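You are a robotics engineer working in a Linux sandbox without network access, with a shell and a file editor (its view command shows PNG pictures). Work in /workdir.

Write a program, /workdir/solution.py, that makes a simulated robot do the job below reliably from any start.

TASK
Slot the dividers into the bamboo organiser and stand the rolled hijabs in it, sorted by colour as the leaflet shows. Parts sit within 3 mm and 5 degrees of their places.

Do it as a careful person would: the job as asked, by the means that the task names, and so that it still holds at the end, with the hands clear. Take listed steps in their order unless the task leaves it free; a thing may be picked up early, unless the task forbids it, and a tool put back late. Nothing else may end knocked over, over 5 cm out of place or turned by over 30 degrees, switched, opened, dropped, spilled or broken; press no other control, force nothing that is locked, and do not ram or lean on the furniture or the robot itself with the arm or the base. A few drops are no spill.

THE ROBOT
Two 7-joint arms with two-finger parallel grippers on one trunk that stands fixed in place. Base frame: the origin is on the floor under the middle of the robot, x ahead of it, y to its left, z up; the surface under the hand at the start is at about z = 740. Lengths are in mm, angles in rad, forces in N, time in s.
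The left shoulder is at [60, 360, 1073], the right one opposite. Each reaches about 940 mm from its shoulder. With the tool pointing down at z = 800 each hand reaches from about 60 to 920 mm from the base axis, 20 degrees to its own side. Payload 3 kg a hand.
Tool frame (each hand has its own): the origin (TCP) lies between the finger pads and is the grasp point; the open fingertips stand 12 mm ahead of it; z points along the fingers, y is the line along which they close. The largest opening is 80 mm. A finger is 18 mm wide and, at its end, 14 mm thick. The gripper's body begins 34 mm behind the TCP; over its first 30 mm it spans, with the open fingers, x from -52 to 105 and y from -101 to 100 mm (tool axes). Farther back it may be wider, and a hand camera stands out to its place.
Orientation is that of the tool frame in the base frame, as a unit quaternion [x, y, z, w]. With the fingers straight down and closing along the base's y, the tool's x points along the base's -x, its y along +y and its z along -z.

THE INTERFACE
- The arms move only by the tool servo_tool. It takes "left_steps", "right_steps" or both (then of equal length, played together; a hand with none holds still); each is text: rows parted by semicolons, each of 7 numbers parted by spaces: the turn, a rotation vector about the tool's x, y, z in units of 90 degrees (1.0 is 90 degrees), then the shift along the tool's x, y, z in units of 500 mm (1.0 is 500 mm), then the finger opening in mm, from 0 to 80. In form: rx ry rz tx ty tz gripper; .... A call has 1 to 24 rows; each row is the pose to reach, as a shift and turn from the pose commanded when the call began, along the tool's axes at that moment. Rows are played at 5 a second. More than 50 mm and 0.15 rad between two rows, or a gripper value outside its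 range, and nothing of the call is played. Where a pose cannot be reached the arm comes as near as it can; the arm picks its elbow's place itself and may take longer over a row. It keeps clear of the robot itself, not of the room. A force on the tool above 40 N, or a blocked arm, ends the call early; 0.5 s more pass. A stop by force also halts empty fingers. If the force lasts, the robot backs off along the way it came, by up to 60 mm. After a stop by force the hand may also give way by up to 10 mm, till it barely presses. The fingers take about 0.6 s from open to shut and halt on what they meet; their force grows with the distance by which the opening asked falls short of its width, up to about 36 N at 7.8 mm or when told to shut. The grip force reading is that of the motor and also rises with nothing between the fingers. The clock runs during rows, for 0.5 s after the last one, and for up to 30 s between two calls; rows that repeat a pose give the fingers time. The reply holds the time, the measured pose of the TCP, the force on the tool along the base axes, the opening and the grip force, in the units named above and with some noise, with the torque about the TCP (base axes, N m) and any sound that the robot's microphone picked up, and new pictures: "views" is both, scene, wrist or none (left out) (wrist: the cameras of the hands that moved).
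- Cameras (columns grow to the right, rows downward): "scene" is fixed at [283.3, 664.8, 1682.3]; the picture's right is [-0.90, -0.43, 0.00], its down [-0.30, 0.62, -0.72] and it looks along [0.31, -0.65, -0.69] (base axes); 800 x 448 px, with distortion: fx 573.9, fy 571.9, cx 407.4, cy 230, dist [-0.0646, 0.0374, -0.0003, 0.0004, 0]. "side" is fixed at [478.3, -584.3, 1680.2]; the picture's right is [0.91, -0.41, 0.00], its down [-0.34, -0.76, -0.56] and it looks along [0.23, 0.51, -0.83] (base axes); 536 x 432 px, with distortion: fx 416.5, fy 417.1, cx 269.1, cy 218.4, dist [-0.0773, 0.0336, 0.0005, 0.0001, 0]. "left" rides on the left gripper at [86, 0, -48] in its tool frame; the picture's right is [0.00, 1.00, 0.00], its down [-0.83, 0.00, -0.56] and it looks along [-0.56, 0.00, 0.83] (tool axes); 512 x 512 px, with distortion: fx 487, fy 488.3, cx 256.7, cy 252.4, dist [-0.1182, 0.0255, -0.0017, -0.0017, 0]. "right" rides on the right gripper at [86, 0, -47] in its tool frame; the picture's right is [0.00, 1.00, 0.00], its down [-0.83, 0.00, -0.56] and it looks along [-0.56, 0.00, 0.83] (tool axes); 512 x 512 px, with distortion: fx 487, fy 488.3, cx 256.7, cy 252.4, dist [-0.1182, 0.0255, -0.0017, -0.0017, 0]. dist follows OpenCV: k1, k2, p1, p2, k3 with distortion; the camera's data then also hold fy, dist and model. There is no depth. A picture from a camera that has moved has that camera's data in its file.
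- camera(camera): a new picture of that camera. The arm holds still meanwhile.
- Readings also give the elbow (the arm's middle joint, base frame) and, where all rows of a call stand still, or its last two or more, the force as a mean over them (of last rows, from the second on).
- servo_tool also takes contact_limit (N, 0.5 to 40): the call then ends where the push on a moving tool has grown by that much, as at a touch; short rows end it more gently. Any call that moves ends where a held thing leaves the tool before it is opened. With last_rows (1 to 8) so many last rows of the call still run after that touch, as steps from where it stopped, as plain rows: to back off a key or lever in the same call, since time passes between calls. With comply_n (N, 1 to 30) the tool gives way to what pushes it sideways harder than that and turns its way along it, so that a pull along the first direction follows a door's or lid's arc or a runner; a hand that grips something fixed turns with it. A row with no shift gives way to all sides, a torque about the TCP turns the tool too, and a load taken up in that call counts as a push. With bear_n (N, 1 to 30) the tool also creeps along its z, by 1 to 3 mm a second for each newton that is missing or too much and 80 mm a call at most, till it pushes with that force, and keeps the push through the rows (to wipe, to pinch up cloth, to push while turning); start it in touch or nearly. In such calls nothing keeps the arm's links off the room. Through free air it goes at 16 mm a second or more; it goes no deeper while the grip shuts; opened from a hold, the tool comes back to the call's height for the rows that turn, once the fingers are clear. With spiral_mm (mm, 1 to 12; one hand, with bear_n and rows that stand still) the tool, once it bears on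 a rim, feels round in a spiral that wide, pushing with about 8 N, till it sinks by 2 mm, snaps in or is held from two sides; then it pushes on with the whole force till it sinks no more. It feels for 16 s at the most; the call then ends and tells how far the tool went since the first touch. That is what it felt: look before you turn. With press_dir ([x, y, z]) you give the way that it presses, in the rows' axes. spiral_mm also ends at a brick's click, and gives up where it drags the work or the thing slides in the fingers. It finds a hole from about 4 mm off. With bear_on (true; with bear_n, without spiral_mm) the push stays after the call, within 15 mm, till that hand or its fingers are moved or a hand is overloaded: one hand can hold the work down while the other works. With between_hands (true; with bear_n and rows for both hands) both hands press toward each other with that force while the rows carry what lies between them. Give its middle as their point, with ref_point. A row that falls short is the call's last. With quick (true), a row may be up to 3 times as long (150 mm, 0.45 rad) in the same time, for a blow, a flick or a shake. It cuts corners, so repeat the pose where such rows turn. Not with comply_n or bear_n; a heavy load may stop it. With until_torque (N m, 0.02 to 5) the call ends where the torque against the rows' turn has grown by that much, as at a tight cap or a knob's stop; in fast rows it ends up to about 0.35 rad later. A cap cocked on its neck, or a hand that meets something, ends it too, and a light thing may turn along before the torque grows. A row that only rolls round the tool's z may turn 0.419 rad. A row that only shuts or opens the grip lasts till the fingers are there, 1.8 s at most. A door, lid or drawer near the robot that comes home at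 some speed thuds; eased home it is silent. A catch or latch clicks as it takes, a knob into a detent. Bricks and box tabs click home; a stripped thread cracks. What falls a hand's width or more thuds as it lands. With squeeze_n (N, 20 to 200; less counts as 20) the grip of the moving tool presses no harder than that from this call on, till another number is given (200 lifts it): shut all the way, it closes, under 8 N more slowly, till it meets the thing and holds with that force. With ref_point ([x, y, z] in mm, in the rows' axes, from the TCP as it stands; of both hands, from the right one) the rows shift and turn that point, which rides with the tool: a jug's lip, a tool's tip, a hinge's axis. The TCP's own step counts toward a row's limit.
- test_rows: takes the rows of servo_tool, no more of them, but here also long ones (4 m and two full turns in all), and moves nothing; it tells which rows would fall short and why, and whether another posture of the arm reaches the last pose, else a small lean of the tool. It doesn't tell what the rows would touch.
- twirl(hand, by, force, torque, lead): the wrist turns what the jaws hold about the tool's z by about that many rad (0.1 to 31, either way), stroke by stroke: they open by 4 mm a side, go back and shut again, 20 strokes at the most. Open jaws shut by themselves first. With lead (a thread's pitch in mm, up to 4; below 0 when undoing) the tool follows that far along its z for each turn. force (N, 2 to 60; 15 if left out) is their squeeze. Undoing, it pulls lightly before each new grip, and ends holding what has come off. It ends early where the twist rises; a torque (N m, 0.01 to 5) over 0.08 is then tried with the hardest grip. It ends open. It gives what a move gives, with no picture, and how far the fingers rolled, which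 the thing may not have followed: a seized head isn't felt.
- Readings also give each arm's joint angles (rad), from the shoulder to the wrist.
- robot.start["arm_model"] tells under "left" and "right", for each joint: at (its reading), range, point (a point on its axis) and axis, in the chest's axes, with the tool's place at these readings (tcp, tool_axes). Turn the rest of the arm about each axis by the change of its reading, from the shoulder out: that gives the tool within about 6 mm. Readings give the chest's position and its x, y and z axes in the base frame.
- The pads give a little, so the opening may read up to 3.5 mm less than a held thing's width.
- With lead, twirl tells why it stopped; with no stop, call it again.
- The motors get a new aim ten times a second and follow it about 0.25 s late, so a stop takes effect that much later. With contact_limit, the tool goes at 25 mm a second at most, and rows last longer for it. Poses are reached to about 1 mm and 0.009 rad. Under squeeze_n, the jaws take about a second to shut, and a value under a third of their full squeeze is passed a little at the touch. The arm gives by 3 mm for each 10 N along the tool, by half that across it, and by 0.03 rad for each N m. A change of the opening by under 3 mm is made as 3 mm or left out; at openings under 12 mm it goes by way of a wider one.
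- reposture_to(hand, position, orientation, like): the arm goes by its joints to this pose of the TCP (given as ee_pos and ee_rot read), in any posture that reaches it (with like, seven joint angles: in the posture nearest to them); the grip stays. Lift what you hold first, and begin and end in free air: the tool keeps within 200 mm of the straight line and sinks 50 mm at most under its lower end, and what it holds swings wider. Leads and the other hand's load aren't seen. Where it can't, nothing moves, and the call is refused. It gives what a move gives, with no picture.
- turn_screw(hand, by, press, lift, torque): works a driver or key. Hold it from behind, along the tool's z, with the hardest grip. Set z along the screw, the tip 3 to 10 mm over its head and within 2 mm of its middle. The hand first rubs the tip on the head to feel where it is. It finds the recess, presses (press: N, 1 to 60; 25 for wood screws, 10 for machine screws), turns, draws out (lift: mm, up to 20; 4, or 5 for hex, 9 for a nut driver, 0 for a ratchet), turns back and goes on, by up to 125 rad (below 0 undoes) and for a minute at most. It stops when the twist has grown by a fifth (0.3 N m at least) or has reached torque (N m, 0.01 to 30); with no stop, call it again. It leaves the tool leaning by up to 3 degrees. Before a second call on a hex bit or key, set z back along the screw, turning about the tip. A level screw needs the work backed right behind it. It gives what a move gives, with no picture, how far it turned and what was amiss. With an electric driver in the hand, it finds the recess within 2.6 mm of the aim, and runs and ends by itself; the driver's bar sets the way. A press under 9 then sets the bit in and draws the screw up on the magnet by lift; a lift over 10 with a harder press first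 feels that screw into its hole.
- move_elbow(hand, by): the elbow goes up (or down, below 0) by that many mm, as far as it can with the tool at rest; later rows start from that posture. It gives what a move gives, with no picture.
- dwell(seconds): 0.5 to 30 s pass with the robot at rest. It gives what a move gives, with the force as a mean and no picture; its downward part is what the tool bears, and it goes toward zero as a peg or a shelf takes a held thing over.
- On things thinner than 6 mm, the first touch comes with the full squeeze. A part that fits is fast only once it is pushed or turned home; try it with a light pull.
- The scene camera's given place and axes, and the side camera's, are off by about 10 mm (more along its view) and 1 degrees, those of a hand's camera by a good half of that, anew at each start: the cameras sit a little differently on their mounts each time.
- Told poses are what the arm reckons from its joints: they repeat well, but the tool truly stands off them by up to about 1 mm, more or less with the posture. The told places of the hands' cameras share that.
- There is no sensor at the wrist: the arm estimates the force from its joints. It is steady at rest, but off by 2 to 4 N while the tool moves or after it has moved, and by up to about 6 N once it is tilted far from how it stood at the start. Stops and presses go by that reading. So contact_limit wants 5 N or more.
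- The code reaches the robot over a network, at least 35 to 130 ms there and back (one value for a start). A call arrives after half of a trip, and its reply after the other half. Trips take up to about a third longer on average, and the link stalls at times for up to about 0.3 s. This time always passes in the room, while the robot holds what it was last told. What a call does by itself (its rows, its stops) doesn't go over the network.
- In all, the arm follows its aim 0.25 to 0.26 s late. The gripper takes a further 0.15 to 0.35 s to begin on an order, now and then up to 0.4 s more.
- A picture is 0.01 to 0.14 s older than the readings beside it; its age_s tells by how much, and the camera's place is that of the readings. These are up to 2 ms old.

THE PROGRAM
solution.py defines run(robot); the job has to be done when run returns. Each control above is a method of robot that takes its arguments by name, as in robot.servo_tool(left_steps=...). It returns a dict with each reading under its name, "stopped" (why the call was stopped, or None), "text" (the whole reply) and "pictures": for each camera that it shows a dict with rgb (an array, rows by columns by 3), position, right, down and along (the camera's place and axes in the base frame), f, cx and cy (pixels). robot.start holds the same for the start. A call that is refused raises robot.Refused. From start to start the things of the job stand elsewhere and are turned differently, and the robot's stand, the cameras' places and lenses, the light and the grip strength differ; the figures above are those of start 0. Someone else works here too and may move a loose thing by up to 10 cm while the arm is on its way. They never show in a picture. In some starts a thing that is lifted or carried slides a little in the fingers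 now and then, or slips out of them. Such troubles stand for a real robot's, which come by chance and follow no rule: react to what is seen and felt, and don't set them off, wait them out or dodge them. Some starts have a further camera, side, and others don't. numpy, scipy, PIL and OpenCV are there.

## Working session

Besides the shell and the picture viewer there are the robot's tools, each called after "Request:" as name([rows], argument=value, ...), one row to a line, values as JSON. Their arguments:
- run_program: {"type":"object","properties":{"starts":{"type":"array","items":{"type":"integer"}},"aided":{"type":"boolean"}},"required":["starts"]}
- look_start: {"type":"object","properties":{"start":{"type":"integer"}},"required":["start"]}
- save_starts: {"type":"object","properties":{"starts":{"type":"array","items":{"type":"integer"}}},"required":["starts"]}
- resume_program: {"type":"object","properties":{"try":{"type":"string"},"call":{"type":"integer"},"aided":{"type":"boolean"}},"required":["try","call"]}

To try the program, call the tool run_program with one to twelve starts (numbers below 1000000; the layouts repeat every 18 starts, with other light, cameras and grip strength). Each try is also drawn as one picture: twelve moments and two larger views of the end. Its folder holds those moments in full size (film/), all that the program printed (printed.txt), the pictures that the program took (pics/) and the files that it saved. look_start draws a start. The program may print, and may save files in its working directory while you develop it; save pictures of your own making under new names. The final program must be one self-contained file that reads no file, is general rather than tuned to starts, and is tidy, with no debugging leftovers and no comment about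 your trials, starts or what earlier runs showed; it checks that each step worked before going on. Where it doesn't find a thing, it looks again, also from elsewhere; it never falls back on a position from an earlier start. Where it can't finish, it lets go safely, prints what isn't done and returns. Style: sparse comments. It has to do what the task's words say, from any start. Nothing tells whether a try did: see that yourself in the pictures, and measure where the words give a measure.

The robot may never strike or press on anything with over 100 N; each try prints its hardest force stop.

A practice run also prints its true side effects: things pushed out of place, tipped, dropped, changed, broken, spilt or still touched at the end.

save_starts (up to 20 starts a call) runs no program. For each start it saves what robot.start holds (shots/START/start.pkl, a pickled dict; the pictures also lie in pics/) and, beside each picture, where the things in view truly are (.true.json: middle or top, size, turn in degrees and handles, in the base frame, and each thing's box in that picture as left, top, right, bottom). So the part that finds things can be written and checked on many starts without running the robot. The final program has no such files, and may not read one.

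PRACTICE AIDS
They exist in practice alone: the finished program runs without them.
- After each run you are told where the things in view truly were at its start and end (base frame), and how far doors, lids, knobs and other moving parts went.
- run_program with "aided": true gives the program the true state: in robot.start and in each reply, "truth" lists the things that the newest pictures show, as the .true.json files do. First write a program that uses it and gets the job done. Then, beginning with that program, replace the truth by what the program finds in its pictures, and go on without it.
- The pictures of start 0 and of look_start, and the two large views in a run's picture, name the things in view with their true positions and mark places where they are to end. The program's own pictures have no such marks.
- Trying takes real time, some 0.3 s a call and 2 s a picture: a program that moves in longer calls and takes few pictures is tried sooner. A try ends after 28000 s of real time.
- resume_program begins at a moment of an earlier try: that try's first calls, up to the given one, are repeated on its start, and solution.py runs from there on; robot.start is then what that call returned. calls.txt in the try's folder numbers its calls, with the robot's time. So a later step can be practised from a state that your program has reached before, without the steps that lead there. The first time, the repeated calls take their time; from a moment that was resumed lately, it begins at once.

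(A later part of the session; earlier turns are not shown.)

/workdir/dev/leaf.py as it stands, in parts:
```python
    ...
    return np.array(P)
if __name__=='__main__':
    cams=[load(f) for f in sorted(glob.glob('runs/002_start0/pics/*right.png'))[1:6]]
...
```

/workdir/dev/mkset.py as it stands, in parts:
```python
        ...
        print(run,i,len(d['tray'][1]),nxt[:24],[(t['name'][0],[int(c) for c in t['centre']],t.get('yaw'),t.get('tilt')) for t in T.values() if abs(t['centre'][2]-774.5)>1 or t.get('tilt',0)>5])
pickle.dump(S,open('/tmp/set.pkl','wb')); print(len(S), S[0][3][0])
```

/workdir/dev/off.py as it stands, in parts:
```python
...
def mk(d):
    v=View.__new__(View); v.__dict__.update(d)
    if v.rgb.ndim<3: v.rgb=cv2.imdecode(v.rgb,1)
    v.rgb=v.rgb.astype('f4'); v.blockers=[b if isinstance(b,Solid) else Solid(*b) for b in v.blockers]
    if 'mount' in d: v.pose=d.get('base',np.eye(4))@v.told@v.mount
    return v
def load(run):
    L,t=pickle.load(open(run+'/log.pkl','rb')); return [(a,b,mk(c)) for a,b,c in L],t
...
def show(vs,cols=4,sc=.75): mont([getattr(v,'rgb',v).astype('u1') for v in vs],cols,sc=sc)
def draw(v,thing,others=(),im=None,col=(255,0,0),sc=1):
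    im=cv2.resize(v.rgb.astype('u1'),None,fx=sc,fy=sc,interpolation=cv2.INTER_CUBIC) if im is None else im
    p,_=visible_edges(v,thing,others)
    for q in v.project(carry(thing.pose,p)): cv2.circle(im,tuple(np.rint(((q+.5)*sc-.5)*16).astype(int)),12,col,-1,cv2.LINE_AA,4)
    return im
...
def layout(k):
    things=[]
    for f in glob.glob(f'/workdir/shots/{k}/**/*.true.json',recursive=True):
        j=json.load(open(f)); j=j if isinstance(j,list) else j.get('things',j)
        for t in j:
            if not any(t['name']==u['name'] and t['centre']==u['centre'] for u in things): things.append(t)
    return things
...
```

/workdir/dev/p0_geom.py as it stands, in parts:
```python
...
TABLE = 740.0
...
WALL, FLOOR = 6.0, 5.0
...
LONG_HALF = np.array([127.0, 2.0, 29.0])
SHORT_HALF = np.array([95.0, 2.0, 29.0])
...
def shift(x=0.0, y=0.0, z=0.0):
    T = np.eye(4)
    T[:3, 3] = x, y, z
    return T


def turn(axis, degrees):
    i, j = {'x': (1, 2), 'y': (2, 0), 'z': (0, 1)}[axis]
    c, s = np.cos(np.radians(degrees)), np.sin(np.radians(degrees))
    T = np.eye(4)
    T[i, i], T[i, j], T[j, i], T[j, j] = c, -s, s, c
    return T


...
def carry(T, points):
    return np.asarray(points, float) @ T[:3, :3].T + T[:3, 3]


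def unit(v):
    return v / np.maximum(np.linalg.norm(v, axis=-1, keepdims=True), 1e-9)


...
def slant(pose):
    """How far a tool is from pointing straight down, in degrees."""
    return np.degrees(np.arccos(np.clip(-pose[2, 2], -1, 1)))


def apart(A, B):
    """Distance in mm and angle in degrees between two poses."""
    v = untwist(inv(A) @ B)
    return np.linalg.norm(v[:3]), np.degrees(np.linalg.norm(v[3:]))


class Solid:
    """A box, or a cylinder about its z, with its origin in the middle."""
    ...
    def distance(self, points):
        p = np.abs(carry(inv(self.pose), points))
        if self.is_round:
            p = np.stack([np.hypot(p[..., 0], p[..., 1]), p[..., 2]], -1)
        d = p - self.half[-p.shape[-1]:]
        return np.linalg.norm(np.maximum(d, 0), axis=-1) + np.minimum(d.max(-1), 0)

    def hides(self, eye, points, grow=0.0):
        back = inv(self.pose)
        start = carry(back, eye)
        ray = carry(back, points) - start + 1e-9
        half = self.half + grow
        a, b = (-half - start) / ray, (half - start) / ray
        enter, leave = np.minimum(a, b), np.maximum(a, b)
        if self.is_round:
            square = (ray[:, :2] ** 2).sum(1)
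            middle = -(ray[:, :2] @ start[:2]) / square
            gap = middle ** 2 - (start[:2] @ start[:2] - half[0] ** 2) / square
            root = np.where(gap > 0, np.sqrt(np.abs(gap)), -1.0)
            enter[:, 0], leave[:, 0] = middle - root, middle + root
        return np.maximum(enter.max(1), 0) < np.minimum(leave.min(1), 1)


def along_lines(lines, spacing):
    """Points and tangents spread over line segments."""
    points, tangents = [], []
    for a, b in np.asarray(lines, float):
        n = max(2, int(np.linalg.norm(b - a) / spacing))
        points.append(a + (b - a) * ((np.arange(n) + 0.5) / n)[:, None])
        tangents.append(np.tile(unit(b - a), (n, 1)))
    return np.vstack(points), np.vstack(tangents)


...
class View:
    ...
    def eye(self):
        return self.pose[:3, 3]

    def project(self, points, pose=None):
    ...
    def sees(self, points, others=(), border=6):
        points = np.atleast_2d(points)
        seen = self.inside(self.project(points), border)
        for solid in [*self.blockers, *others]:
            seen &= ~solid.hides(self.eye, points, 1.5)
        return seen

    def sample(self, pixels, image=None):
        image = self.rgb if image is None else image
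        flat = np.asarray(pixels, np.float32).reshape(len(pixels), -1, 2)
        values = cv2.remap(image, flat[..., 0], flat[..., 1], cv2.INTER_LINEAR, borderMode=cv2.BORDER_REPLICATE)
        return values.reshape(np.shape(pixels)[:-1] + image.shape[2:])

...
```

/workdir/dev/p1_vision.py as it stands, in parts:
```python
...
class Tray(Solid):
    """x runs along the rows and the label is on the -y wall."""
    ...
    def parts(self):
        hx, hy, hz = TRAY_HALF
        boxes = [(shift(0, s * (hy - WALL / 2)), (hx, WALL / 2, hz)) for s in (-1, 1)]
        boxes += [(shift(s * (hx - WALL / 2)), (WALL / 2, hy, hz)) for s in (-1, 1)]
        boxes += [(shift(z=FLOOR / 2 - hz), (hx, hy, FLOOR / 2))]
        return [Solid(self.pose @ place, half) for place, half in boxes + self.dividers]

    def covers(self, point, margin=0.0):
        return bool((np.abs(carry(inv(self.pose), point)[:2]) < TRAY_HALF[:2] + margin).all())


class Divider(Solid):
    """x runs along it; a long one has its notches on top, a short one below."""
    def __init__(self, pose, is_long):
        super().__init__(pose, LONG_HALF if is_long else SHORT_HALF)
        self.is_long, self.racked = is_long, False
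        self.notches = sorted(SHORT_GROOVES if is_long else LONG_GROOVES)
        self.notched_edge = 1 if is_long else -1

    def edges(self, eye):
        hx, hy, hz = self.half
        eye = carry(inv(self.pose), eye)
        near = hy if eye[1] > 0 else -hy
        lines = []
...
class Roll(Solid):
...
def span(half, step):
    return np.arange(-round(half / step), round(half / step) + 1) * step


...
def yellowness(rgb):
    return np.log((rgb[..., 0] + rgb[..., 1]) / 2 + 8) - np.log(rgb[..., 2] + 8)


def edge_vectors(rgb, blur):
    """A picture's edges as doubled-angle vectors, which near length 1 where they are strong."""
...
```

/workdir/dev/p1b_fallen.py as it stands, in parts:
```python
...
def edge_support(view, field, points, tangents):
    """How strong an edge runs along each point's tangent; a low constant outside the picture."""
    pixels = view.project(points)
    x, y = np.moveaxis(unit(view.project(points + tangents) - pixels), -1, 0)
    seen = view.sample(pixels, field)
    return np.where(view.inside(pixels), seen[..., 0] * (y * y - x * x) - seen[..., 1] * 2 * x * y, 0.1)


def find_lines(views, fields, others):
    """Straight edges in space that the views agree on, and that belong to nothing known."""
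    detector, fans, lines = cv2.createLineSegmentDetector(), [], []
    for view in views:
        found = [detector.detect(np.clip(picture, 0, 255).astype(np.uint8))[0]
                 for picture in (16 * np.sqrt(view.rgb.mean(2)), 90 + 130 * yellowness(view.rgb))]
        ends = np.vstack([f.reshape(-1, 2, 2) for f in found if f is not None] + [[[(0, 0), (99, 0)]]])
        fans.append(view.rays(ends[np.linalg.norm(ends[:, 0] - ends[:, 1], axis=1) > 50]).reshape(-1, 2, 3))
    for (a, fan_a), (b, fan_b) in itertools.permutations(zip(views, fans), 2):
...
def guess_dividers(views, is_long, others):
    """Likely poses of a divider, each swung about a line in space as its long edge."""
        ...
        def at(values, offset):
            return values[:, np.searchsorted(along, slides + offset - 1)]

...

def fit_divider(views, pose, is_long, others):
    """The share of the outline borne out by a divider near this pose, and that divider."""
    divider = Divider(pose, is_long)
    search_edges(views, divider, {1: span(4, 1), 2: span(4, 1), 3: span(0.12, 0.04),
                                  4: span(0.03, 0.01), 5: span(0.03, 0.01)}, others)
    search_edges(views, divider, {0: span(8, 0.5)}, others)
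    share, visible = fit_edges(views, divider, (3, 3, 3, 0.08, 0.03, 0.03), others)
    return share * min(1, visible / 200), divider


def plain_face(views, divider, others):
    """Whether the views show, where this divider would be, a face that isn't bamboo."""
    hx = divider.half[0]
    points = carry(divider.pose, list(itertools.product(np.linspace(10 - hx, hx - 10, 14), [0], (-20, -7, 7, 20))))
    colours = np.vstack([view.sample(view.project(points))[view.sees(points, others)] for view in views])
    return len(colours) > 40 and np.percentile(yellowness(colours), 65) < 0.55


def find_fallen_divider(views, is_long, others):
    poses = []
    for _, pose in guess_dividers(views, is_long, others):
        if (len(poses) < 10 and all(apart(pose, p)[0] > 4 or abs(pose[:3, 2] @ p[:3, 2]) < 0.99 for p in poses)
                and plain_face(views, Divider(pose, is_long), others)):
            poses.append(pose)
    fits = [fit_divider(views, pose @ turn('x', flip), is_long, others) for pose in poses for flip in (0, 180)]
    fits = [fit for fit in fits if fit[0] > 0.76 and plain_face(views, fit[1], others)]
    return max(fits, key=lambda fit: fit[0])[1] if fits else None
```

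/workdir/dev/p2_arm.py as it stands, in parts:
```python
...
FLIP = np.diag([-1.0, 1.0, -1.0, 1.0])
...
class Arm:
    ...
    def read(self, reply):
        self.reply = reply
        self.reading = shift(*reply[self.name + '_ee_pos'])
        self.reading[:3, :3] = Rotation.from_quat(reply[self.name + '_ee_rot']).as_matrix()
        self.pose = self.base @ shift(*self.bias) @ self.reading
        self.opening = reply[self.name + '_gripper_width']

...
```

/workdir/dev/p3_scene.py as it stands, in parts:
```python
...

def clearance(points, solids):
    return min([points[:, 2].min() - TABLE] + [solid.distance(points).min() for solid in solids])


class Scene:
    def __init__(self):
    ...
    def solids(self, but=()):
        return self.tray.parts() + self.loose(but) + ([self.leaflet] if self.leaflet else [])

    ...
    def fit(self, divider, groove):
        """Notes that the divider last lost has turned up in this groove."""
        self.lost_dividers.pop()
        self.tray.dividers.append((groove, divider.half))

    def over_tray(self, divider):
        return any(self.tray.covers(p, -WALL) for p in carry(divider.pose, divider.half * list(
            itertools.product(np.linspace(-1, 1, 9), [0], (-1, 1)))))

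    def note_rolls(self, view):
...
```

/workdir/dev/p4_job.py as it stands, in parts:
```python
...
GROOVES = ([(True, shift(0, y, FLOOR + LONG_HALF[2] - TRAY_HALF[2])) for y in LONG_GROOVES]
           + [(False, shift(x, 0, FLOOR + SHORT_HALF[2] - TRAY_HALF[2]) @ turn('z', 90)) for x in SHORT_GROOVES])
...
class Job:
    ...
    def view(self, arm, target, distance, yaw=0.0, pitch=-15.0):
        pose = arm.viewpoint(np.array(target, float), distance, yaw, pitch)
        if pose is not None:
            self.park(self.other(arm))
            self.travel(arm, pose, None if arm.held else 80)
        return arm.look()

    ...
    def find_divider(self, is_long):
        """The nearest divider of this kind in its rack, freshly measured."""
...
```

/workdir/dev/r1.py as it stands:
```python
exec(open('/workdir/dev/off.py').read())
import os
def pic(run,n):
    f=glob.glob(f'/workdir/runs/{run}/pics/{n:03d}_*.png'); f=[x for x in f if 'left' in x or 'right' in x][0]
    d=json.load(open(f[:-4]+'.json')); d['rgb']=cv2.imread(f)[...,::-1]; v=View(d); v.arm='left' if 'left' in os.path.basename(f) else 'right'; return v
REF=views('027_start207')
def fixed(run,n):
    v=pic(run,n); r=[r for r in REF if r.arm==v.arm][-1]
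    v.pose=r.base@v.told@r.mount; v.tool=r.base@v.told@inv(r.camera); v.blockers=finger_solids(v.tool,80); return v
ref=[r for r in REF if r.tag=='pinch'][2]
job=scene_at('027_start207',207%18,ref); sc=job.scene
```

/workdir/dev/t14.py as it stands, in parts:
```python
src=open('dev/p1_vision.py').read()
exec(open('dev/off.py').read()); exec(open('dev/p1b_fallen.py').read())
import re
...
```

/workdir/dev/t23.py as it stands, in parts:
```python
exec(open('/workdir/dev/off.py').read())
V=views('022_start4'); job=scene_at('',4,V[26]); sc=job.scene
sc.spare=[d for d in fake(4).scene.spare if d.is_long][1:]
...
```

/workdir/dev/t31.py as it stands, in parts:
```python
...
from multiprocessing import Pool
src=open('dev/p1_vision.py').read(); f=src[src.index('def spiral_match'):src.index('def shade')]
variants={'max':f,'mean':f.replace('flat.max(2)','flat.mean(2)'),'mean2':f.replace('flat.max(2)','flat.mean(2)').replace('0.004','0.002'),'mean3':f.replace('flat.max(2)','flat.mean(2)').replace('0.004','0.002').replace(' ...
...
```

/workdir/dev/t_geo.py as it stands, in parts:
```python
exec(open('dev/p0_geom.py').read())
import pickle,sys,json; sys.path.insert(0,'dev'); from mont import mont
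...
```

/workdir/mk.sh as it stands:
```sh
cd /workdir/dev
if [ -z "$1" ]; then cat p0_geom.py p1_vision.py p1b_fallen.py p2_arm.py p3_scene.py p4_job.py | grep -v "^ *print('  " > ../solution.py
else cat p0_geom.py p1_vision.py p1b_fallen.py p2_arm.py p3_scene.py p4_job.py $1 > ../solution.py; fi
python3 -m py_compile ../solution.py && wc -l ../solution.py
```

```bash
cd /workdir; cat > /tmp/t.py <<'E'
exec(open('/workdir/dev/r1.py').read())
true=Divider(shift(784,-113,760)@turn('z',-92)@turn('x',90),False)
ims=[]
for ns,spare in (((143,145,147,151,153),1),((157,159,161,163,166),1),((336,338,340,342,344),0)):
    vs=[fixed('026_start207',n) for n in ns]
    sc.spare=[Divider(shift(x,-110,775)@turn('z',90),False) for x in (827,862)] if spare else []
    others=sc.solids()
    fits=[fit_divider(vs,true.pose@turn('x',f),False,others) for f in (0,180)]
    print([(round(a,2),d.at.round(0).tolist(),d.pose[:3,2].round(2).tolist(),plain_face(vs,d,others)) for a,d in fits])
    d=max(fits,key=lambda f:f[0])[1]
    fields = [cv2.GaussianBlur(edge_vectors(view.rgb, 0.8), (0, 0), 1.5) for view in vs]
    for k,l in enumerate(find_lines(vs,fields,others)):
        if d.distance(l).max()<6: print('  line',k,l.ravel())
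    for k,(s,p) in enumerate(guess_dividers(vs,False,others)):
        if np.linalg.norm(p[:3,3]-d.at)<30: print('  guess',k,round(s,2),p[:3,3],p[:3,2],plain_face(vs,Divider(p,False),others))
    ims+=[draw(v,d,others) for v in vs]
show(ims,5,.62)
E
python3 /tmp/t.py
```

```text
[(np.float64(0.95), [783.0, -112.0, 760.0], [-1.0, 0.03, 0.01], np.True_), (np.float64(0.75), [783.0, -112.0, 761.0], [1.0, -0.03, -0.01], np.True_)]
[(np.float64(0.95), [783.0, -112.0, 760.0], [-1.0, 0.03, -0.01], np.True_), (np.float64(0.76), [783.0, -112.0, 760.0], [1.0, -0.03, 0.0], np.True_)]
  guess 26 0.79 [ 792.33 -112.47  762.41] [-0.98  0.    0.22] True
  guess 27 0.79 [ 792.59 -112.67  762.13] [-0.96 -0.    0.29] True
[(np.float64(0.95), [783.0, -114.0, 761.0], [-1.0, 0.04, 0.01], np.True_), (np.float64(0.77), [783.0, -114.0, 761.0], [1.0, -0.04, -0.01], np.True_)]
```

View /workdir/pics/a.png

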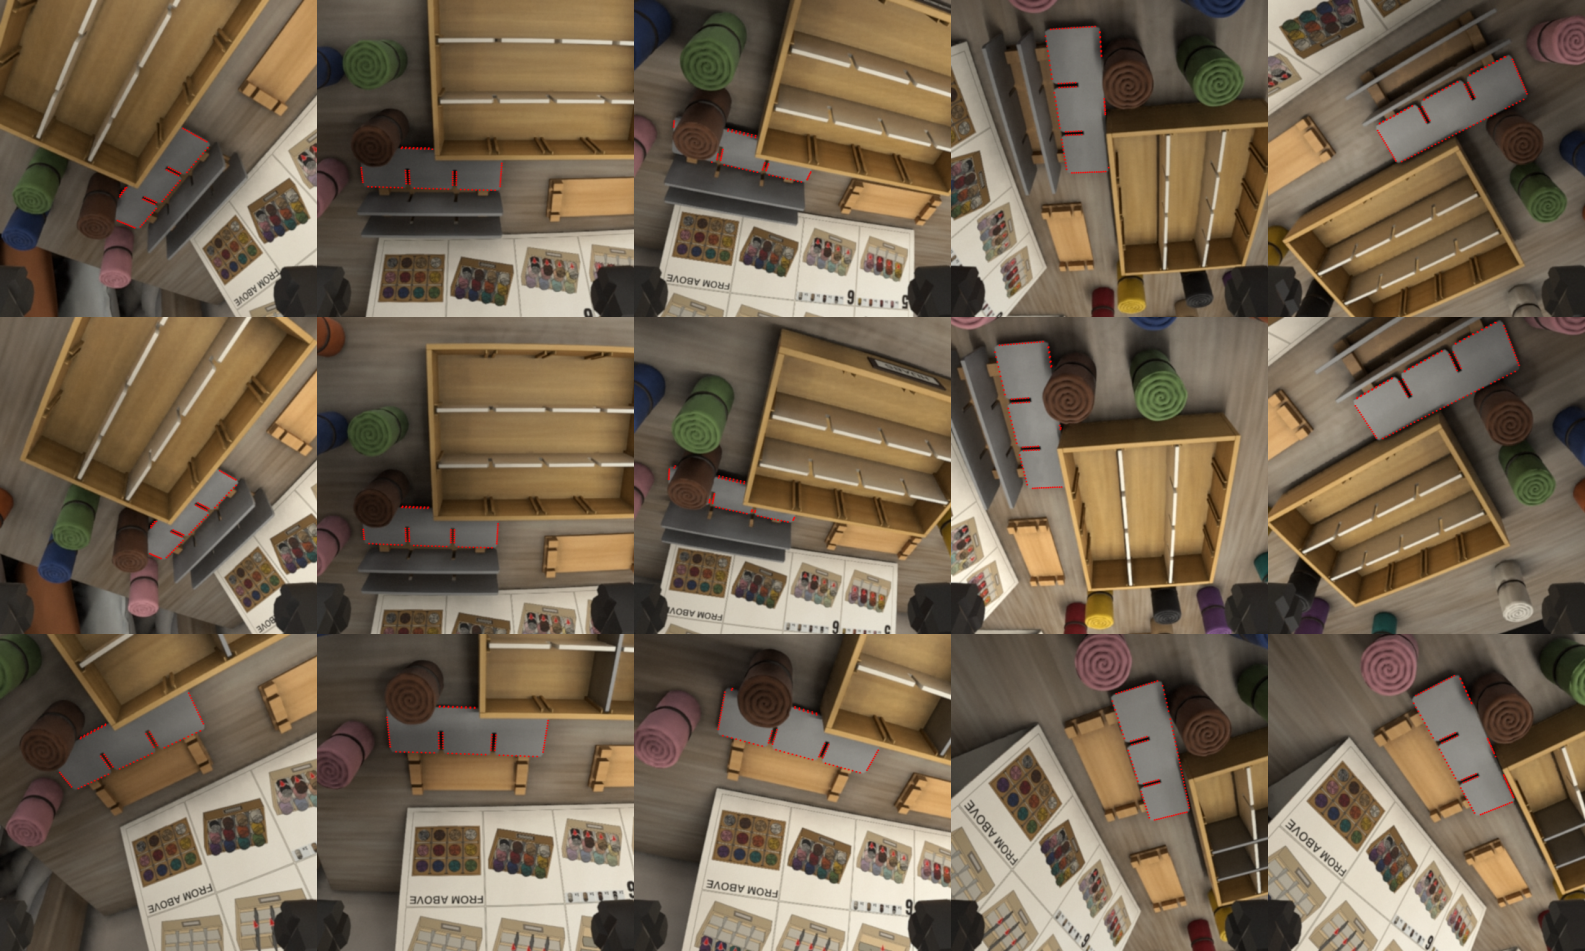

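```bash
cd /workdir; cat > dev/bench.py <<'E'
exec(open('/workdir/dev/r1.py').read()) if 'nofix' not in globals() else None
import multiprocessing as mp
cv2.setNumThreads(1)
def build():
    S=pickle.load(open('/tmp/set.pkl','rb')); out=[]
    skip={'021_start10':lambda i:i>116 or 34<i<60,'022_start10':lambda i:i>86,'022_start4':lambda i:i>38,'024_start116':lambda i:i>96}
    for run,i,ds,T in S:
        if skip.get(run,lambda i:False)(i): continue
        d=ds[-1]; n=len(d['tray'][1]); is_long=n<2
        if 'dropped' in d: is_long,spare,_=d['dropped']; spare=[(s[0],s[1]) for s in spare]
        else:
            first=layout(int(run.split('start')[1])%18)
            spare=[(shift(*t['centre'])@turn('z',t['yaw']),'long' in t['name']) for t in T if t['tilt']<2 and any(np.linalg.norm(np.subtract(t['centre'],u['centre']))<2 for u in first if 'divider' in u['name'])]
        out.append((f'{run}:{i}',ds,is_long,spare,d['tray'],d['rolls'],d['leaflet'],[t for t in T if ('long' in t['name'])==is_long]))
    for ns,sp in (((143,145,147,151,153),1),((157,159,161,163,166),1),((336,338,340,342,344),0),((347,349,351,353,355),0),((170,172,174,176,178),1),((370,372,375,377,379),0)):
        ds=[]
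        for n in ns:
            v=fixed('026_start207',n); d=dict(v.__dict__); d['rgb']=cv2.imencode('.png',v.rgb.astype('u1'))[1]; d['blockers']=[(b.pose,b.half,b.is_round) for b in v.blockers]; ds.append(d)
        seats=[(g,LONG_HALF if l else SHORT_HALF) for l,g in GROOVES[:2 if sp else 4]]
        out.append((f'207:{ns[0]}',ds,False,[(shift(x+.5,-111,775)@turn('z',90),False) for x in (827,862)] if sp else [],(sc.tray.pose,seats),ref.rolls,ref.leaflet,[dict(centre=[783,-112,760],tilt=90)]))
    pickle.dump(out,open('/workdir/dev/bench.pkl','wb'))
def case(c):
    name,ds,is_long,spare,tray,rolls,leaflet,T=c
    return [mk(d) for d in ds],is_long,Tray(*tray).parts()+[Roll(p) for p,_ in rolls]+[Divider(*s) for s in spare]+[Solid(leaflet,(50,1000,400))]
def one(c):
    vs,is_long,others=case(c); T=c[-1]
    T=[t for t in T if min(o.distance(np.array(t['centre'],float)) for o in others)>0]
    t0=time.time(); d=find_fallen_divider(vs,is_long,others); dt=time.time()-t0
    if d is None: return c[0],'none' if T else 'empty',dt,[(t['centre'],t['tilt']) for t in T]
    e=min([np.linalg.norm(t['centre']-d.at) for t in T],default=99)
    return c[0],'ok' if e<5 else 'WRONG',dt,(d.at.round(0).tolist(),round(slant(d.pose@FLIP)),round(e),[(t['centre'],t['tilt']) for t in T])
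if __name__=='__main__':
    if not os.path.exists('/workdir/dev/bench.pkl'): build()
    C=pickle.load(open('/workdir/dev/bench.pkl','rb'))
    if len(sys.argv)>1: C=[c for c in C if any(a in c[0] for a in sys.argv[1:])]
    with mp.Pool(2) as p: R=p.map(one,C,1)
    for r in R:
        if r[1] not in('ok','empty'): print(r[0],r[1],r[3])
    print({k:sum(r[1]==k for r in R) for k in ('ok','empty','none','WRONG')},'time',np.mean([r[2] for r in R]).round(1),np.max([r[2] for r in R]).round(1))
E
export OMP_NUM_THREADS=1 OPENBLAS_NUM_THREADS=1; time python3 dev/bench.py
```

```text
018_start1:50 WRONG ([772.0, 54.0, 775.0], 180, 171, [([619.0, -17.0, 747.0], 90), ([625.0, -70.0, 780.0], 90)])
018_start9:50 WRONG ([786.0, 100.0, 754.0], 69, 107, [([684.0, 111.0, 783.0], 94), ([641.0, 64.0, 768.0], 110)])
018_start9:58 WRONG ([786.0, 101.0, 753.0], 67, 107, [([684.0, 111.0, 783.0], 94), ([641.0, 64.0, 768.0], 110), ([830.0, -111.0, 760.0], 90)])
021_start10:87 none [([781.0, -95.0, 779.0], 40)]
021_start10:111 none [([780.0, -95.0, 778.0], 43)]
022_start10:43 none [([849.0, 141.0, 775.0], 0)]
022_start10:71 none [([720.0, 14.0, 747.0], 90)]
022_start10:76 none [([720.0, 14.0, 747.0], 90)]
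022_start10:86 WRONG ([725.0, 14.0, 747.0], 88, 5, [([720.0, 14.0, 747.0], 90)])
022_start16:99 WRONG ([598.0, 67.0, 801.0], 91, 210, [([779.0, -33.0, 760.0], 93)])
023_start107:61 WRONG ([745.0, -97.0, 743.0], 173, 99, [])
024_start117:80 WRONG ([652.0, -60.0, 799.0], 84, 40, [([650.0, -29.0, 774.0], 0)])
027_start207:77 none [([649.0, -30.0, 774.0], 0)]
207:143 none [([783, -112, 760], 90)]
207:157 none [([783, -112, 760], 90)]
207:336 none [([783, -112, 760], 90)]
207:347 none [([783, -112, 760], 90)]
207:170 none [([783, -112, 760], 90)]
207:370 none [([783, -112, 760], 90)]
{'ok': 43, 'empty': 15, 'none': 12, 'WRONG': 7} time 7.5 10.8
real	4m56.490s
user	9m36.090s
sys	0m3.375s
```

```bash
cd /workdir; python3 - <<'E'
import re
p='dev/p0_geom.py'; s=open(p).read()
s=s.replace('''    def hides(self, eye, points, grow=0.0):
        back''','''    def hides(self, eye, points, grow=0.0):
        return self.entry(eye, points, grow) < 1

    def entry(self, eye, points, grow=0.0):
        """The share of the way from the eye to each point at which this is met; inf if it isn't."""
        back''')
s=s.replace('''        return np.maximum(enter.max(1), 0) < np.minimum(leave.min(1), 1)
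''','''        first = np.maximum(enter.max(1), 0)
        return np.where(first < leave.min(1), first, np.inf)
''')
open(p,'w').write(s)
p='dev/p1b_fallen.py'; s=open(p).read()
a=s.index('def find_lines'); b=s.index('def fit_divider')
new='''class NewEdges:
    """The edges in a view that the known solids don't account for."""

    def __init__(self, view, solids):
        self.view, size = view, view.rgb.shape[1::-1]
        pixels = np.stack(np.meshgrid(*(np.arange(0.5, n, 2) for n in size)), -1)
        rays = view.rays(pixels)
        table = (view.eye[2] - TABLE) / np.maximum(-rays[:, 2], 0.1)
        ends = view.eye + rays * table[:, None]
        depth = table * np.min([np.minimum(s.entry(view.eye, ends), 1) for s in solids + view.blockers], 0)
        depth = depth.reshape(pixels.shape[:2]).astype(np.float32)
        known = cv2.dilate(np.float32(np.abs(cv2.Laplacian(depth, -1)) > 0.5), np.ones((3, 3)))
        self.known, self.depth = (cv2.resize(image, size) for image in (known, depth))
        self.field = cv2.GaussianBlur(edge_vectors(view.rgb, 0.8), (0, 0), 1.5)

    def support(self, points, tangents):
        """How strong a new edge runs along each point's tangent; a low constant where none could show."""
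        view, pixels = self.view, self.view.project(points)
        clear = np.linalg.norm(points - view.eye, axis=-1) < view.sample(pixels, self.depth) + 5
        clear &= view.sample(pixels, self.known) < 0.5
        return np.where(clear, edge_support(view, self.field, points, tangents), 0.1)

    def segments(self):
        """The straight ones, each as the two rays to its ends."""
        detector, rgb = cv2.createLineSegmentDetector(), self.view.rgb
        found = [detector.detect(np.clip(picture, 0, 255).astype(np.uint8))[0]
                 for picture in (16 * np.sqrt(rgb.mean(2)), 90 + 130 * yellowness(rgb))]
        ends = np.vstack([f.reshape(-1, 2, 2) for f in found if f is not None] + [[[(0, 0), (99, 0)]]])
        known = self.view.sample(np.linspace(ends[:, 0], ends[:, 1], 12), self.known).mean(0)
        fresh = (np.linalg.norm(ends[:, 0] - ends[:, 1], axis=1) > 45) & (known < 0.75)
        return self.view.rays(np.vstack([ends[fresh], ends[-1:]])).reshape(-1, 2, 3)


def find_lines(edges, others):
    """Straight edges in space that the views agree on, and that belong to nothing known."""
    lines = []
    for (a, fan_a), (b, fan_b) in itertools.permutations([(e.view, e.segments()) for e in edges], 2):
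        normal_a, normal_b = (unit(np.cross(fan[:, 0], fan[:, 1])) for fan in (fan_a, fan_b))
        depth = (normal_b @ (b.eye - a.eye))[:, None] / (np.einsum('bk,aek->abe', normal_b, fan_a) + 1e-9)
        ends = a.eye + fan_a[:, None] * depth[..., None]
        sight, middle = unit(ends.mean(2) - b.eye), unit(fan_b.sum(1))
        lines.append(ends[(np.abs(normal_a @ normal_b.T) < 0.97) & (np.abs(ends[..., 2] - TABLE - 75) < 78).all(2)
                          & ((sight * middle).sum(2) > (fan_b[:, 0] * middle).sum(1))])
    lines = np.vstack(lines)
    if not len(lines):
        return []
    length = np.linalg.norm(lines[:, 1] - lines[:, 0], axis=1)
    points = lines[:, :1] + (lines[:, 1:] - lines[:, :1]) * np.linspace(0.05, 0.95, 12)[:, None]
    tangents = unit(lines[:, 1:] - lines[:, :1])
    score = np.mean([e.support(points, tangents).mean(1) for e in edges], 0) - 0.1
    known = np.min([solid.distance(points) for solid in others], 0).max(1) < 2.5
    score *= length ** 0.25 * (length < 265) * ~known
    chosen = []
    while len(chosen) < 40 and score.max() > 0:
        best = score.argmax()
        chosen.append(lines[best])
        off = np.linalg.norm(np.cross(lines - lines[best, 0], tangents[best]), axis=2).max(1)
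        score[(off < 3.5) & (np.linalg.norm((lines - lines[best]).mean(1), axis=1) < 130)] = 0
    return chosen


def guess_dividers(edges, is_long, others):
    """Likely poses of a divider, each swung about a line in space as its long edge."""
    model = Divider(np.eye(4), is_long)
    hx, _, hz = model.half
    swings, slides = np.radians(np.arange(0, 360, 4.0)), span(hx, 2.0)
    guesses = []
    for a, b in find_lines(edges, others):
        x = unit(b - a)
        level = unit(np.cross(x, (0.01, 0, 1)))
        across = np.cos(swings)[:, None] * level + np.sin(swings)[:, None] * np.cross(x, level)

        def support(along, out, tangents):
            points = (a + b) / 2 + along[:, None, None] * x + out[:, None] * across[:, None, None]
            return np.mean([e.support(points, tangents) for e in edges], 0)

        along = span(2 * hx + 4, 2.0)
        sides = ndimage.uniform_filter1d(support(along, np.array([0, 2 * hz]), x).mean(2), int(hx), axis=1)
        ribs = support(along, np.arange(6, 2 * hz, 9), across[:, None, None])

        def at(values, offset):
            return values[:, np.searchsorted(along, slides + offset - 1)]

        score = at(sides, 0) + (at(ribs.mean(2), -hx) + at(ribs.mean(2), hx)) / 2
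        notches = [np.mean([at(half.mean(2), n + side) for n in model.notches for side in (-2, 2)], 0)
                   for half in (ribs[..., :3], ribs[..., 3:])]
        score = score + 0.7 * np.array(notches)
        far, swing, slide = np.unravel_index(score.argmax(), score.shape)
        z = across[swing] * model.notched_edge * (1 if far else -1)
        pose = shift(*(a + b) / 2 + slides[slide] * x + hz * across[swing])
        pose[:3, :3] = np.c_[x, np.cross(z, x), z]
        guesses.append((score.max(), pose))
    return sorted(guesses, key=lambda guess: -guess[0])


'''
s=s[:a]+new+s[b:]
s=s.replace('''    poses = []
    for _, pose in guess_dividers(views, is_long, others):''','''    edges, poses = [NewEdges(view, others) for view in views], []
    for _, pose in guess_dividers(edges, is_long, others):''')
open(p,'w').write(s)
E
cat > /tmp/t.py <<'E'
nofix=1; exec(open('/workdir/dev/off.py').read()); __name__='x'; exec(open('/workdir/dev/bench.py').read())
C={c[0]:c for c in pickle.load(open('/workdir/dev/bench.pkl','rb'))}
ims=[]
for k in ('207:157','022_start10:71'):
    vs,is_long,others=case(C[k]); t0=time.time(); E=[NewEdges(v,others) for v in vs]; print(time.time()-t0)
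    for e in E[1::2]:
        im=e.view.rgb.copy(); im[...,2]+=120*e.known; im=np.clip(im,0,255).astype('u1')
        for f in e.segments(): cv2.line(im,*[tuple(int(x) for x in e.view.project(e.view.eye+300*r)) for r in f],(255,0,0),1)
        ims.append(im)
    print(one(C[k]))
show(ims,4,.78)
E
python3 /tmp/t.py
```

```text
0.8948051929473877
('207:157', 'ok', 9.196696281433105, ([783.0, -112.0, 760.0], 90, 0, [([783, -112, 760], 90)]))
0.902440071105957
('022_start10:71', 'WRONG', 8.710528135299683, ([887.0, -166.0, 833.0], 28, 260, [([720.0, 14.0, 747.0], 90)]))
```

View /workdir/pics/a.png

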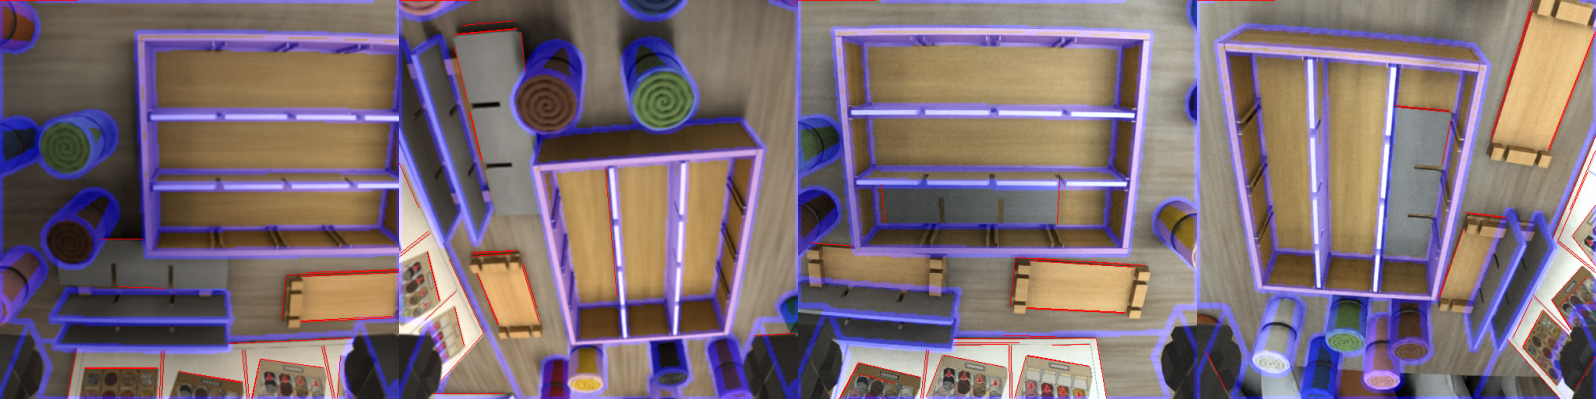

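```bash
cd /workdir; cat > /tmp/t.py <<'E'
nofix=1; exec(open('/workdir/dev/off.py').read()); __name__='x'; exec(open('/workdir/dev/bench.py').read()); __name__='__main__'
C=pickle.load(open('/workdir/dev/bench.pkl','rb'))
def diag(k):
    c=C[k]; vs,is_long,others=case(c); T=c[-1]
    edges, poses = [NewEdges(view, others) for view in vs], []
    for _, pose in guess_dividers(edges, is_long, others):
        if (len(poses) < 10 and all(apart(pose, p)[0] > 4 or abs(pose[:3, 2] @ p[:3, 2]) < 0.99 for p in poses) and plain_face(vs, Divider(pose, is_long), others)): poses.append(pose)
    out=[]
    for rank,pose in enumerate(poses):
      for flip in (0,180):
        share,d=fit_divider(vs, pose @ turn('x', flip), is_long, others)
        if share<0.6: continue
        out.append((share,rank,d.pose))
    return out
import multiprocessing as mp, __main__
__main__.diag=diag; diag.__module__='__main__'
with mp.Pool(2) as p: R=p.map(diag,range(len(C)),1)
pickle.dump(R,open('/tmp/diag.pkl','wb'))
E
export OMP_NUM_THREADS=1 OPENBLAS_NUM_THREADS=1; time python3 /tmp/t.py
cat > /tmp/t2.py <<'E'
nofix=1; exec(open('/workdir/dev/off.py').read()); __name__='x'; exec(open('/workdir/dev/bench.py').read())
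C=pickle.load(open('/workdir/dev/bench.pkl','rb')); R=pickle.load(open('/tmp/diag.pkl','rb'))
rows=[]
for c,fits in zip(C,R):
    if not fits: rows.append((c[0],[])); continue
    vs,is_long,others=case(c); T=c[-1]; E=[NewEdges(v,others) for v in vs]; F=[]
    for share,rank,pose in sorted(fits,key=lambda f:-f[0]):
        d=Divider(pose,is_long); e=min([np.linalg.norm(t['centre']-d.at) for t in T],default=99)
        nov=np.mean(np.concatenate([x.support(carry(pose,p),t@pose[:3,:3].T) for x in E for p,t in [d.edges(x.view.eye)]]))
        grid=carry(pose,d.half*list(itertools.product(np.linspace(-1,1,21),[0],np.linspace(-1,1,5))))
        sunk=clearance(grid,others)
        hx=d.half[0]; P=carry(pose,[(x,0,z) for x in np.linspace(8-hx,hx-8,30) for z in (-21,-7,7,21) if min(abs(x-n) for n in d.notches)>7 or z*d.notched_edge<-10])
        en=np.concatenate([np.linalg.norm(x.view.sample(x.view.project(P),x.field),axis=1)[x.view.sees(P,others)] for x in E]+[[0]])
        F.append((share,e,nov,sunk,en.mean(),float(plain_face(vs,d,others)),rank))
    rows.append((c[0],F))
pickle.dump(rows,open('/tmp/rows.pkl','wb'))
E
time python3 /tmp/t2.py
```

```text
real	7m0.408s
user	13m31.733s
sys	0m13.640s

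real	1m4.937s
user	1m4.776s
sys	0m0.136s
```

```bash
cd /workdir; python3 - <<'E'
import pickle,numpy as np
rows=pickle.load(open('/tmp/rows.pkl','rb'))
f=lambda x:'%.2f e%.0f n%.2f s%.0f t%.2f %s r%d'%(x[0],x[1],x[2],x[3],x[4],'' if x[5] else 'bamboo',x[6])
T=[];W=[]
for n,F in rows:
    t=[x for x in F if x[1]<5][:1]; w=[x for x in F if x[1]>=12 and x[5] and x[0]>0.7]
    T+=t; W+=w
    odd=t and (t[0][0]<0.8 or t[0][2]<0.25 or t[0][3]<-3 or t[0][4]>0.2 or t[0][6]>2)
    if odd or w: print(n,'| T',*map(f,t),'| W',*map(f,w[:1]),len(w))
print(len(T)); print(np.percentile(np.array(T),[0,10,50,90,100],axis=0).round(2))
E
```

```text
018_start1:25 | T 0.93 e1 n0.47 s6 t0.36  r0 | W 0.84 e281 n0.25 s6 t0.43  r3 8
018_start1:34 | T 0.98 e1 n0.48 s-0 t0.30  r4 | W 0.94 e148 n0.39 s6 t0.30  r1 11
018_start1:42 | T 0.91 e1 n0.48 s6 t0.36  r0 | W 0.94 e202 n0.31 s-0 t0.40  r7 2
018_start1:50 | T 0.95 e1 n0.49 s2 t0.02  r0 | W 0.95 e171 n0.41 s6 t0.30  r1 10
018_start1:58 | T 0.93 e1 n0.60 s20 t0.03  r2 | W 0.87 e171 n0.40 s6 t0.50  r5 6
018_start5:35 | T 0.96 e3 n0.41 s1 t0.28  r1 | W 0
018_start5:51 | T 0.97 e2 n0.40 s2 t0.26  r4 | W 0.90 e177 n0.57 s19 t0.02  r0 3
018_start5:59 | T 0.95 e2 n0.51 s-0 t0.06  r0 | W 0.85 e176 n0.43 s19 t0.02  r1 1
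018_start9:25 | T 0.96 e2 n0.53 s-1 t0.08  r1 | W 0.86 e282 n0.24 s-1 t0.46  r9 12
018_start9:34 | T 0.96 e2 n0.55 s2 t0.04  r0 | W 0.79 e109 n0.34 s2 t0.10  r2 1
018_start9:42 | T 0.87 e3 n0.48 s-1 t0.12  r0 | W 0.90 e138 n0.34 s-15 t0.04  r3 1
018_start9:50 | T 0.92 e2 n0.56 s-0 t0.04  r0 | W 0.86 e169 n0.30 s6 t0.25  r7 3
018_start9:58 | T 0.87 e2 n0.60 s20 t0.04  r0 | W 0.94 e108 n0.41 s1 t0.12  r2 2
021_start10:26 | T 0.97 e2 n0.36 s1 t0.22  r3 | W 0
021_start10:77 | T 0.94 e2 n0.49 s-0 t0.38  r1 | W 0
021_start10:87 | T 0.79 e1 n0.29 s-6 t0.25  r0 | W 0
021_start10:92 | T 0.91 e2 n0.34 s3 t0.23  r2 | W 0
021_start10:116 | T 0.94 e2 n0.39 s2 t0.24  r1 | W 0
021_start2:43 | T 0.96 e1 n0.47 s-0 t0.33  r3 | W 0
021_start2:60 | T | W 0.71 e68 n0.21 s-22 t0.32  r8 1
021_start2:79 | T 0.96 e1 n0.46 s6 t0.33  r1 | W 0
021_start7:45 | T 0.84 e3 n0.45 s5 t0.40  r7 | W 0
021_start7:96 | T 0.95 e2 n0.59 s20 t0.04  r0 | W 0.73 e169 n0.23 s-5 t0.30  r9 1
022_start10:43 | T 0.94 e2 n0.43 s6 t0.27  r0 | W 0
022_start10:48 | T 0.96 e2 n0.33 s6 t0.21  r4 | W 0
022_start10:53 | T 0.94 e2 n0.42 s6 t0.26  r4 | W 0
022_start10:71 | T | W 0.78 e91 n0.17 s1 t0.40  r6 3
022_start10:86 | T | W 0.74 e79 n0.20 s-50 t0.46  r8 3
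022_start15:44 | T 0.92 e1 n0.43 s6 t0.34  r0 | W 0
022_start16:65 | T 0.95 e2 n0.50 s18 t0.29  r2 | W 0
022_start16:82 | T 0.94 e1 n0.47 s6 t0.34  r0 | W 0.78 e138 n0.23 s-10 t0.28  r8 1
023_start103:32 | T 0.94 e2 n0.48 s-0 t0.41  r2 | W 0
023_start107:44 | T 0.97 e2 n0.43 s7 t0.26  r1 | W 0.75 e140 n0.13 s-4 t0.25  r6 1
024_start117:80 | T 0.99 e2 n0.39 s1 t0.43  r2 | W 0
027_start207:54 | T 0.92 e2 n0.47 s5 t0.43  r2 | W 0
027_start207:77 | T 0.97 e3 n0.40 s-0 t0.38  r2 | W 0
207:336 | T 0.95 e2 n0.43 s1 t0.07  r0 | W 0.84 e207 n0.25 s-4 t0.25  r7 1
207:370 | T 0.89 e2 n0.26 s2 t0.11  r7 | W 0
56
[[ 0.79  0.34  0.26 -5.52  0.02  1.    0.  ]
 [ 0.88  0.7   0.38 -0.18  0.03  1.    0.  ]
 [ 0.94  1.72  0.48  2.1   0.1   1.    0.  ]
 [ 0.97  2.43  0.6  19.56  0.37  1.    3.5 ]
 [ 0.99  3.21  0.65 20.    0.43  1.    7.  ]]
```

```bash
cd /workdir; python3 - <<'E'
p='dev/p1b_fallen.py'; s=open(p).read()
a=s.index('def find_fallen_divider')
s=s[:a]+'''def find_fallen_divider(views, is_long, others):
    edges, poses, fits = [NewEdges(view, others) for view in views], [], []
    for _, pose in guess_dividers(edges, is_long, others):
        if (len(poses) < 10 and all(apart(pose, p)[0] > 4 or abs(pose[:3, 2] @ p[:3, 2]) < 0.99 for p in poses)
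                and plain_face(views, Divider(pose, is_long), others)):
            poses.append(pose)
    for pose, flip in itertools.product(poses, (0, 180)):
        share, divider = fit_divider(views, pose @ turn('x', flip), is_long, others)
        if share > 0.76 and clearance(divider.face(), others) > -8 and plain_face(views, divider, others):
            fits.append((share + np.mean([e.outline(divider) for e in edges]), divider))
    merit, divider = max(fits, key=lambda fit: fit[0], default=(0, None))
    return divider if merit > 1.12 else None
'''
s=s.replace('''    def segments(self):
''','''    def outline(self, thing):
        points, tangents = thing.edges(self.view.eye)
        return self.support(carry(thing.pose, points), tangents @ thing.pose[:3, :3].T).mean()

    def segments(self):
''')
s=s.replace('''        points, tangents = thing.edges(self.view.eye)
''','''        points, tangents = thing.edges(self.view.eye)
''')
open(p,'w').write(s)
p='dev/p0_geom.py'; s=open(p).read()
s=s.replace('''        self.notched_edge = 1 if is_long else -1
''','''        self.notched_edge = 1 if is_long else -1

    def face(self):
        """Points spread over its middle plane."""
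        return carry(self.pose, self.half * list(itertools.product(np.linspace(-1, 1, 21), [0], (-1, 0, 1))))
''')
open(p,'w').write(s)
p='dev/p3_scene.py'; s=open(p).read()
old='''        return any(self.tray.covers(p, -WALL) for p in carry(divider.pose, divider.half * list(
            itertools.product(np.linspace(-1, 1, 9), [0], (-1, 1)))))
'''
assert old in s
s=s.replace(old,'''        return any(self.tray.covers(point, -WALL) for point in divider.face())
''')
c='''def clearance(points, solids):
    return min([points[:, 2].min() - TABLE] + [solid.distance(points).min() for solid in solids])


'''
assert c in s; s=s.replace(c,''); open(p,'w').write(s)
p='dev/p0_geom.py'; s=open(p).read()
s=s.replace('def along_lines(',c+'def along_lines(',1); open(p,'w').write(s)
E
grep -n "def face" -A3 dev/p*.py; grep -n "def clearance" dev/p*.py; tail -c 300 dev/p1b_fallen.py | cat -A | tail -3; head -c 200 dev/p2_arm.py | cat -A | head -4
export OMP_NUM_THREADS=1 OPENBLAS_NUM_THREADS=1; time python3 dev/bench.py 02 207
```

```text
dev/p4_job.py:13:def face_holds(divider, pitches):
dev/p4_job.py-14-    """Ways to hold a divider by its faces at the top edge, each with its drawback."""
dev/p4_job.py-15-    offsets = (0, 16, -16, 32, -32, 48, -48, 80, -80) if divider.is_long else (0, 16, -16, 48, -48, 62, -62)
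dev/p4_job.py-16-    return [(abs(offset) / 25 + abs(pitch) / 5 + (divider.is_long and offset == 0), tool((offset, 0, 28), yaw, pitch))
dev/p0_geom.py:143:def clearance(points, solids):
            fits.append((share + np.mean([e.outline(divider) for e in edges]), divider))$
    merit, divider = max(fits, key=lambda fit: fit[0], default=(0, None))$
    return divider if merit > 1.12 else None$
$
$
# ---------------------------------------------------------------- the arms$
$multiprocessing.pool.RemoteTraceback: 
"""
Traceback (most recent call last):
  File "/workdir/dev/bench.py", line 28, in one
    t0=time.time(); d=find_fallen_divider(vs,is_long,others); dt=time.time()-t0
                      ~~~~~~~~~~~~~~~~~~~^^^^^^^^^^^^^^^^^^^
  File "p1b_fallen", line 226, in find_fallen_divider
AttributeError: 'Divider' object has no attribute 'face'
"""

The above exception was the direct cause of the following exception:

Traceback (most recent call last):
  File "/workdir/dev/bench.py", line 36, in <module>
    with mp.Pool(2) as p: R=p.map(one,C,1)
                            ~~~~~^^^^^^^^^
AttributeError: 'Divider' object has no attribute 'face'

real	4m6.035s
user	7m58.832s
sys	0m5.861s
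```

```bash
cd /workdir; grep -l "^class Divider" dev/p*.py; python3 - <<'E'
p='dev/p1_vision.py'; s=open(p).read()
old='''        self.notched_edge = 1 if is_long else -1
'''
assert old in s
s=s.replace(old,old+'''
    def face(self):
        """Points spread over its middle plane."""
        return carry(self.pose, self.half * list(itertools.product(np.linspace(-1, 1, 21), [0], (-1, 0, 1))))
''')
open(p,'w').write(s)
E
export OMP_NUM_THREADS=1 OPENBLAS_NUM_THREADS=1; time python3 dev/bench.py 02 207 2>&1 | tail -20
```

```text
dev/p1_vision.py
021_start10:87 none [([781.0, -95.0, 779.0], 40)]
022_start10:71 none [([720.0, 14.0, 747.0], 90)]
022_start10:76 none [([720.0, 14.0, 747.0], 90)]
022_start10:81 none [([720.0, 14.0, 747.0], 90)]
022_start10:86 none [([720.0, 14.0, 747.0], 90)]
207:170 none [([783, -112, 760], 90)]
{'ok': 41, 'empty': 16, 'none': 6, 'WRONG': 0} time 11.4 15.2
real	6m7.507s
user	11m43.985s
sys	0m12.825s
```

```bash
cd /workdir; cat > dev/exS.py <<'E'
_SEATED, _LOST = 2, (790, -110, 800)
_survey = Job.survey
def _xsurvey(self):
    _survey(self); sc = self.scene
    sc.tray.dividers = [(g, LONG_HALF if l else SHORT_HALF) for l, g in GROOVES[:_SEATED]]
    sc.spare = []
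    self.find_divider(False)
    print('   spare', [d.at for d in sc.spare])
    sc.lost_dividers = [np.array(_LOST, float)]
Job.survey = _xsurvey
_slot = Job.slot
def _xslot(self, is_long, groove):
    if not any(g is groove for g, _ in self.scene.tray.dividers): _slot(self, is_long, groove)
Job.slot = _xslot
Job.stand = Job.check_rolls = lambda *a: None
E
sh mk.sh "dbg.py exS.py"
```

```text
2048 ../solution.py
```

Request:
resume_program(try="026_start207", call=112, aided=true)

```text
start 207: the program ran to its end; ended at 422 s after 141 calls; force stops 0; side effects: none; picture: runs/028_start207/film.png
truly, at the start (base frame, mm): bamboo organiser middle [649.0, 34.0, 772.0], turned -90.0 degrees; long divider middle [821.0, 136.0, 775.0], turned -89.0 degrees; long divider middle [856.0, 136.0, 775.0], turned -89.0 degrees; short divider middle [792.0, -110.0, 775.0], turned -90.0 degrees; short divider middle [827.0, -110.0, 775.0], turned -90.0 degrees; short divider middle [862.0, -110.0, 775.0], turned -90.0 degrees; rolled hijab middle [642.0, -160.0, 786.0], turned -163.0 degrees; rolled hijab middle [425.0, 199.0, 786.0], turned 82.0 degrees; rolled hijab middle [647.0, -241.0, 786.0], turned -155.0 degrees; rolled hijab middle [524.0, 291.0, 786.0], turned 58.0 degrees; rolled hijab middle [737.0, 222.0, 786.0], turned 51.0 degrees; rolled hijab middle [530.0, -237.0, 786.0], turned -141.0 degrees; rolled hijab middle [796.0, 321.0, 786.0], turned 169.0 degrees; rolled hijab middle [799.0, -256.0, 786.0], turned -126.0 degrees; rolled hijab middle [437.0, -64.0, 786.0], turned 8.0 degrees; rolled hijab middle [618.0, 387.0, 786.0], turned 46.0 degrees
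truly, at the end (base frame, mm): bamboo organiser middle [649.0, 34.0, 772.0], turned -90.0 degrees; long divider middle [682.0, 35.0, 774.0], turned -89.0 degrees; long divider middle [618.0, 35.0, 774.0], turned -90.0 degrees; short divider middle [783.0, -111.0, 760.0], turned -92.0 degrees; short divider middle [827.0, -110.0, 775.0], turned -90.0 degrees; short divider middle [862.0, -110.0, 775.0], turned -90.0 degrees; rolled hijab middle [642.0, -160.0, 786.0], turned -163.0 degrees; rolled hijab middle [425.0, 199.0, 786.0], turned 82.0 degrees; rolled hijab middle [647.0, -241.0, 786.0], turned -155.0 degrees; rolled hijab middle [524.0, 291.0, 786.0], turned 58.0 degrees; rolled hijab middle [737.0, 222.0, 786.0], turned 51.0 degrees; rolled hijab middle [530.0, -237.0, 786.0], turned -141.0 degrees; rolled hijab middle [796.0, 321.0, 786.0], turned 169.0 degrees; rolled hijab middle [799.0, -256.0, 786.0], turned -126.0 degrees; rolled hijab middle [437.0, -64.0, 786.0], turned 8.0 degrees; rolled hijab middle [618.0, 387.0, 786.0], turned 46.0 degrees
  NOTE _xsurvey () the left hand was held up 
  NOTE _xsurvey () the left hand was held up 
  NOTE _xsurvey () the left hand was held up 
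Not done: looking over the table, slotting divider 1, slotting divider 2, slotting divider 3, slotting divider 4, slotting divider 5, standing the green hijab, standing the teal hijab, standing the blue hijab, standing the purple hijab, standing the yellow hijabEND 422.1 418.3
```

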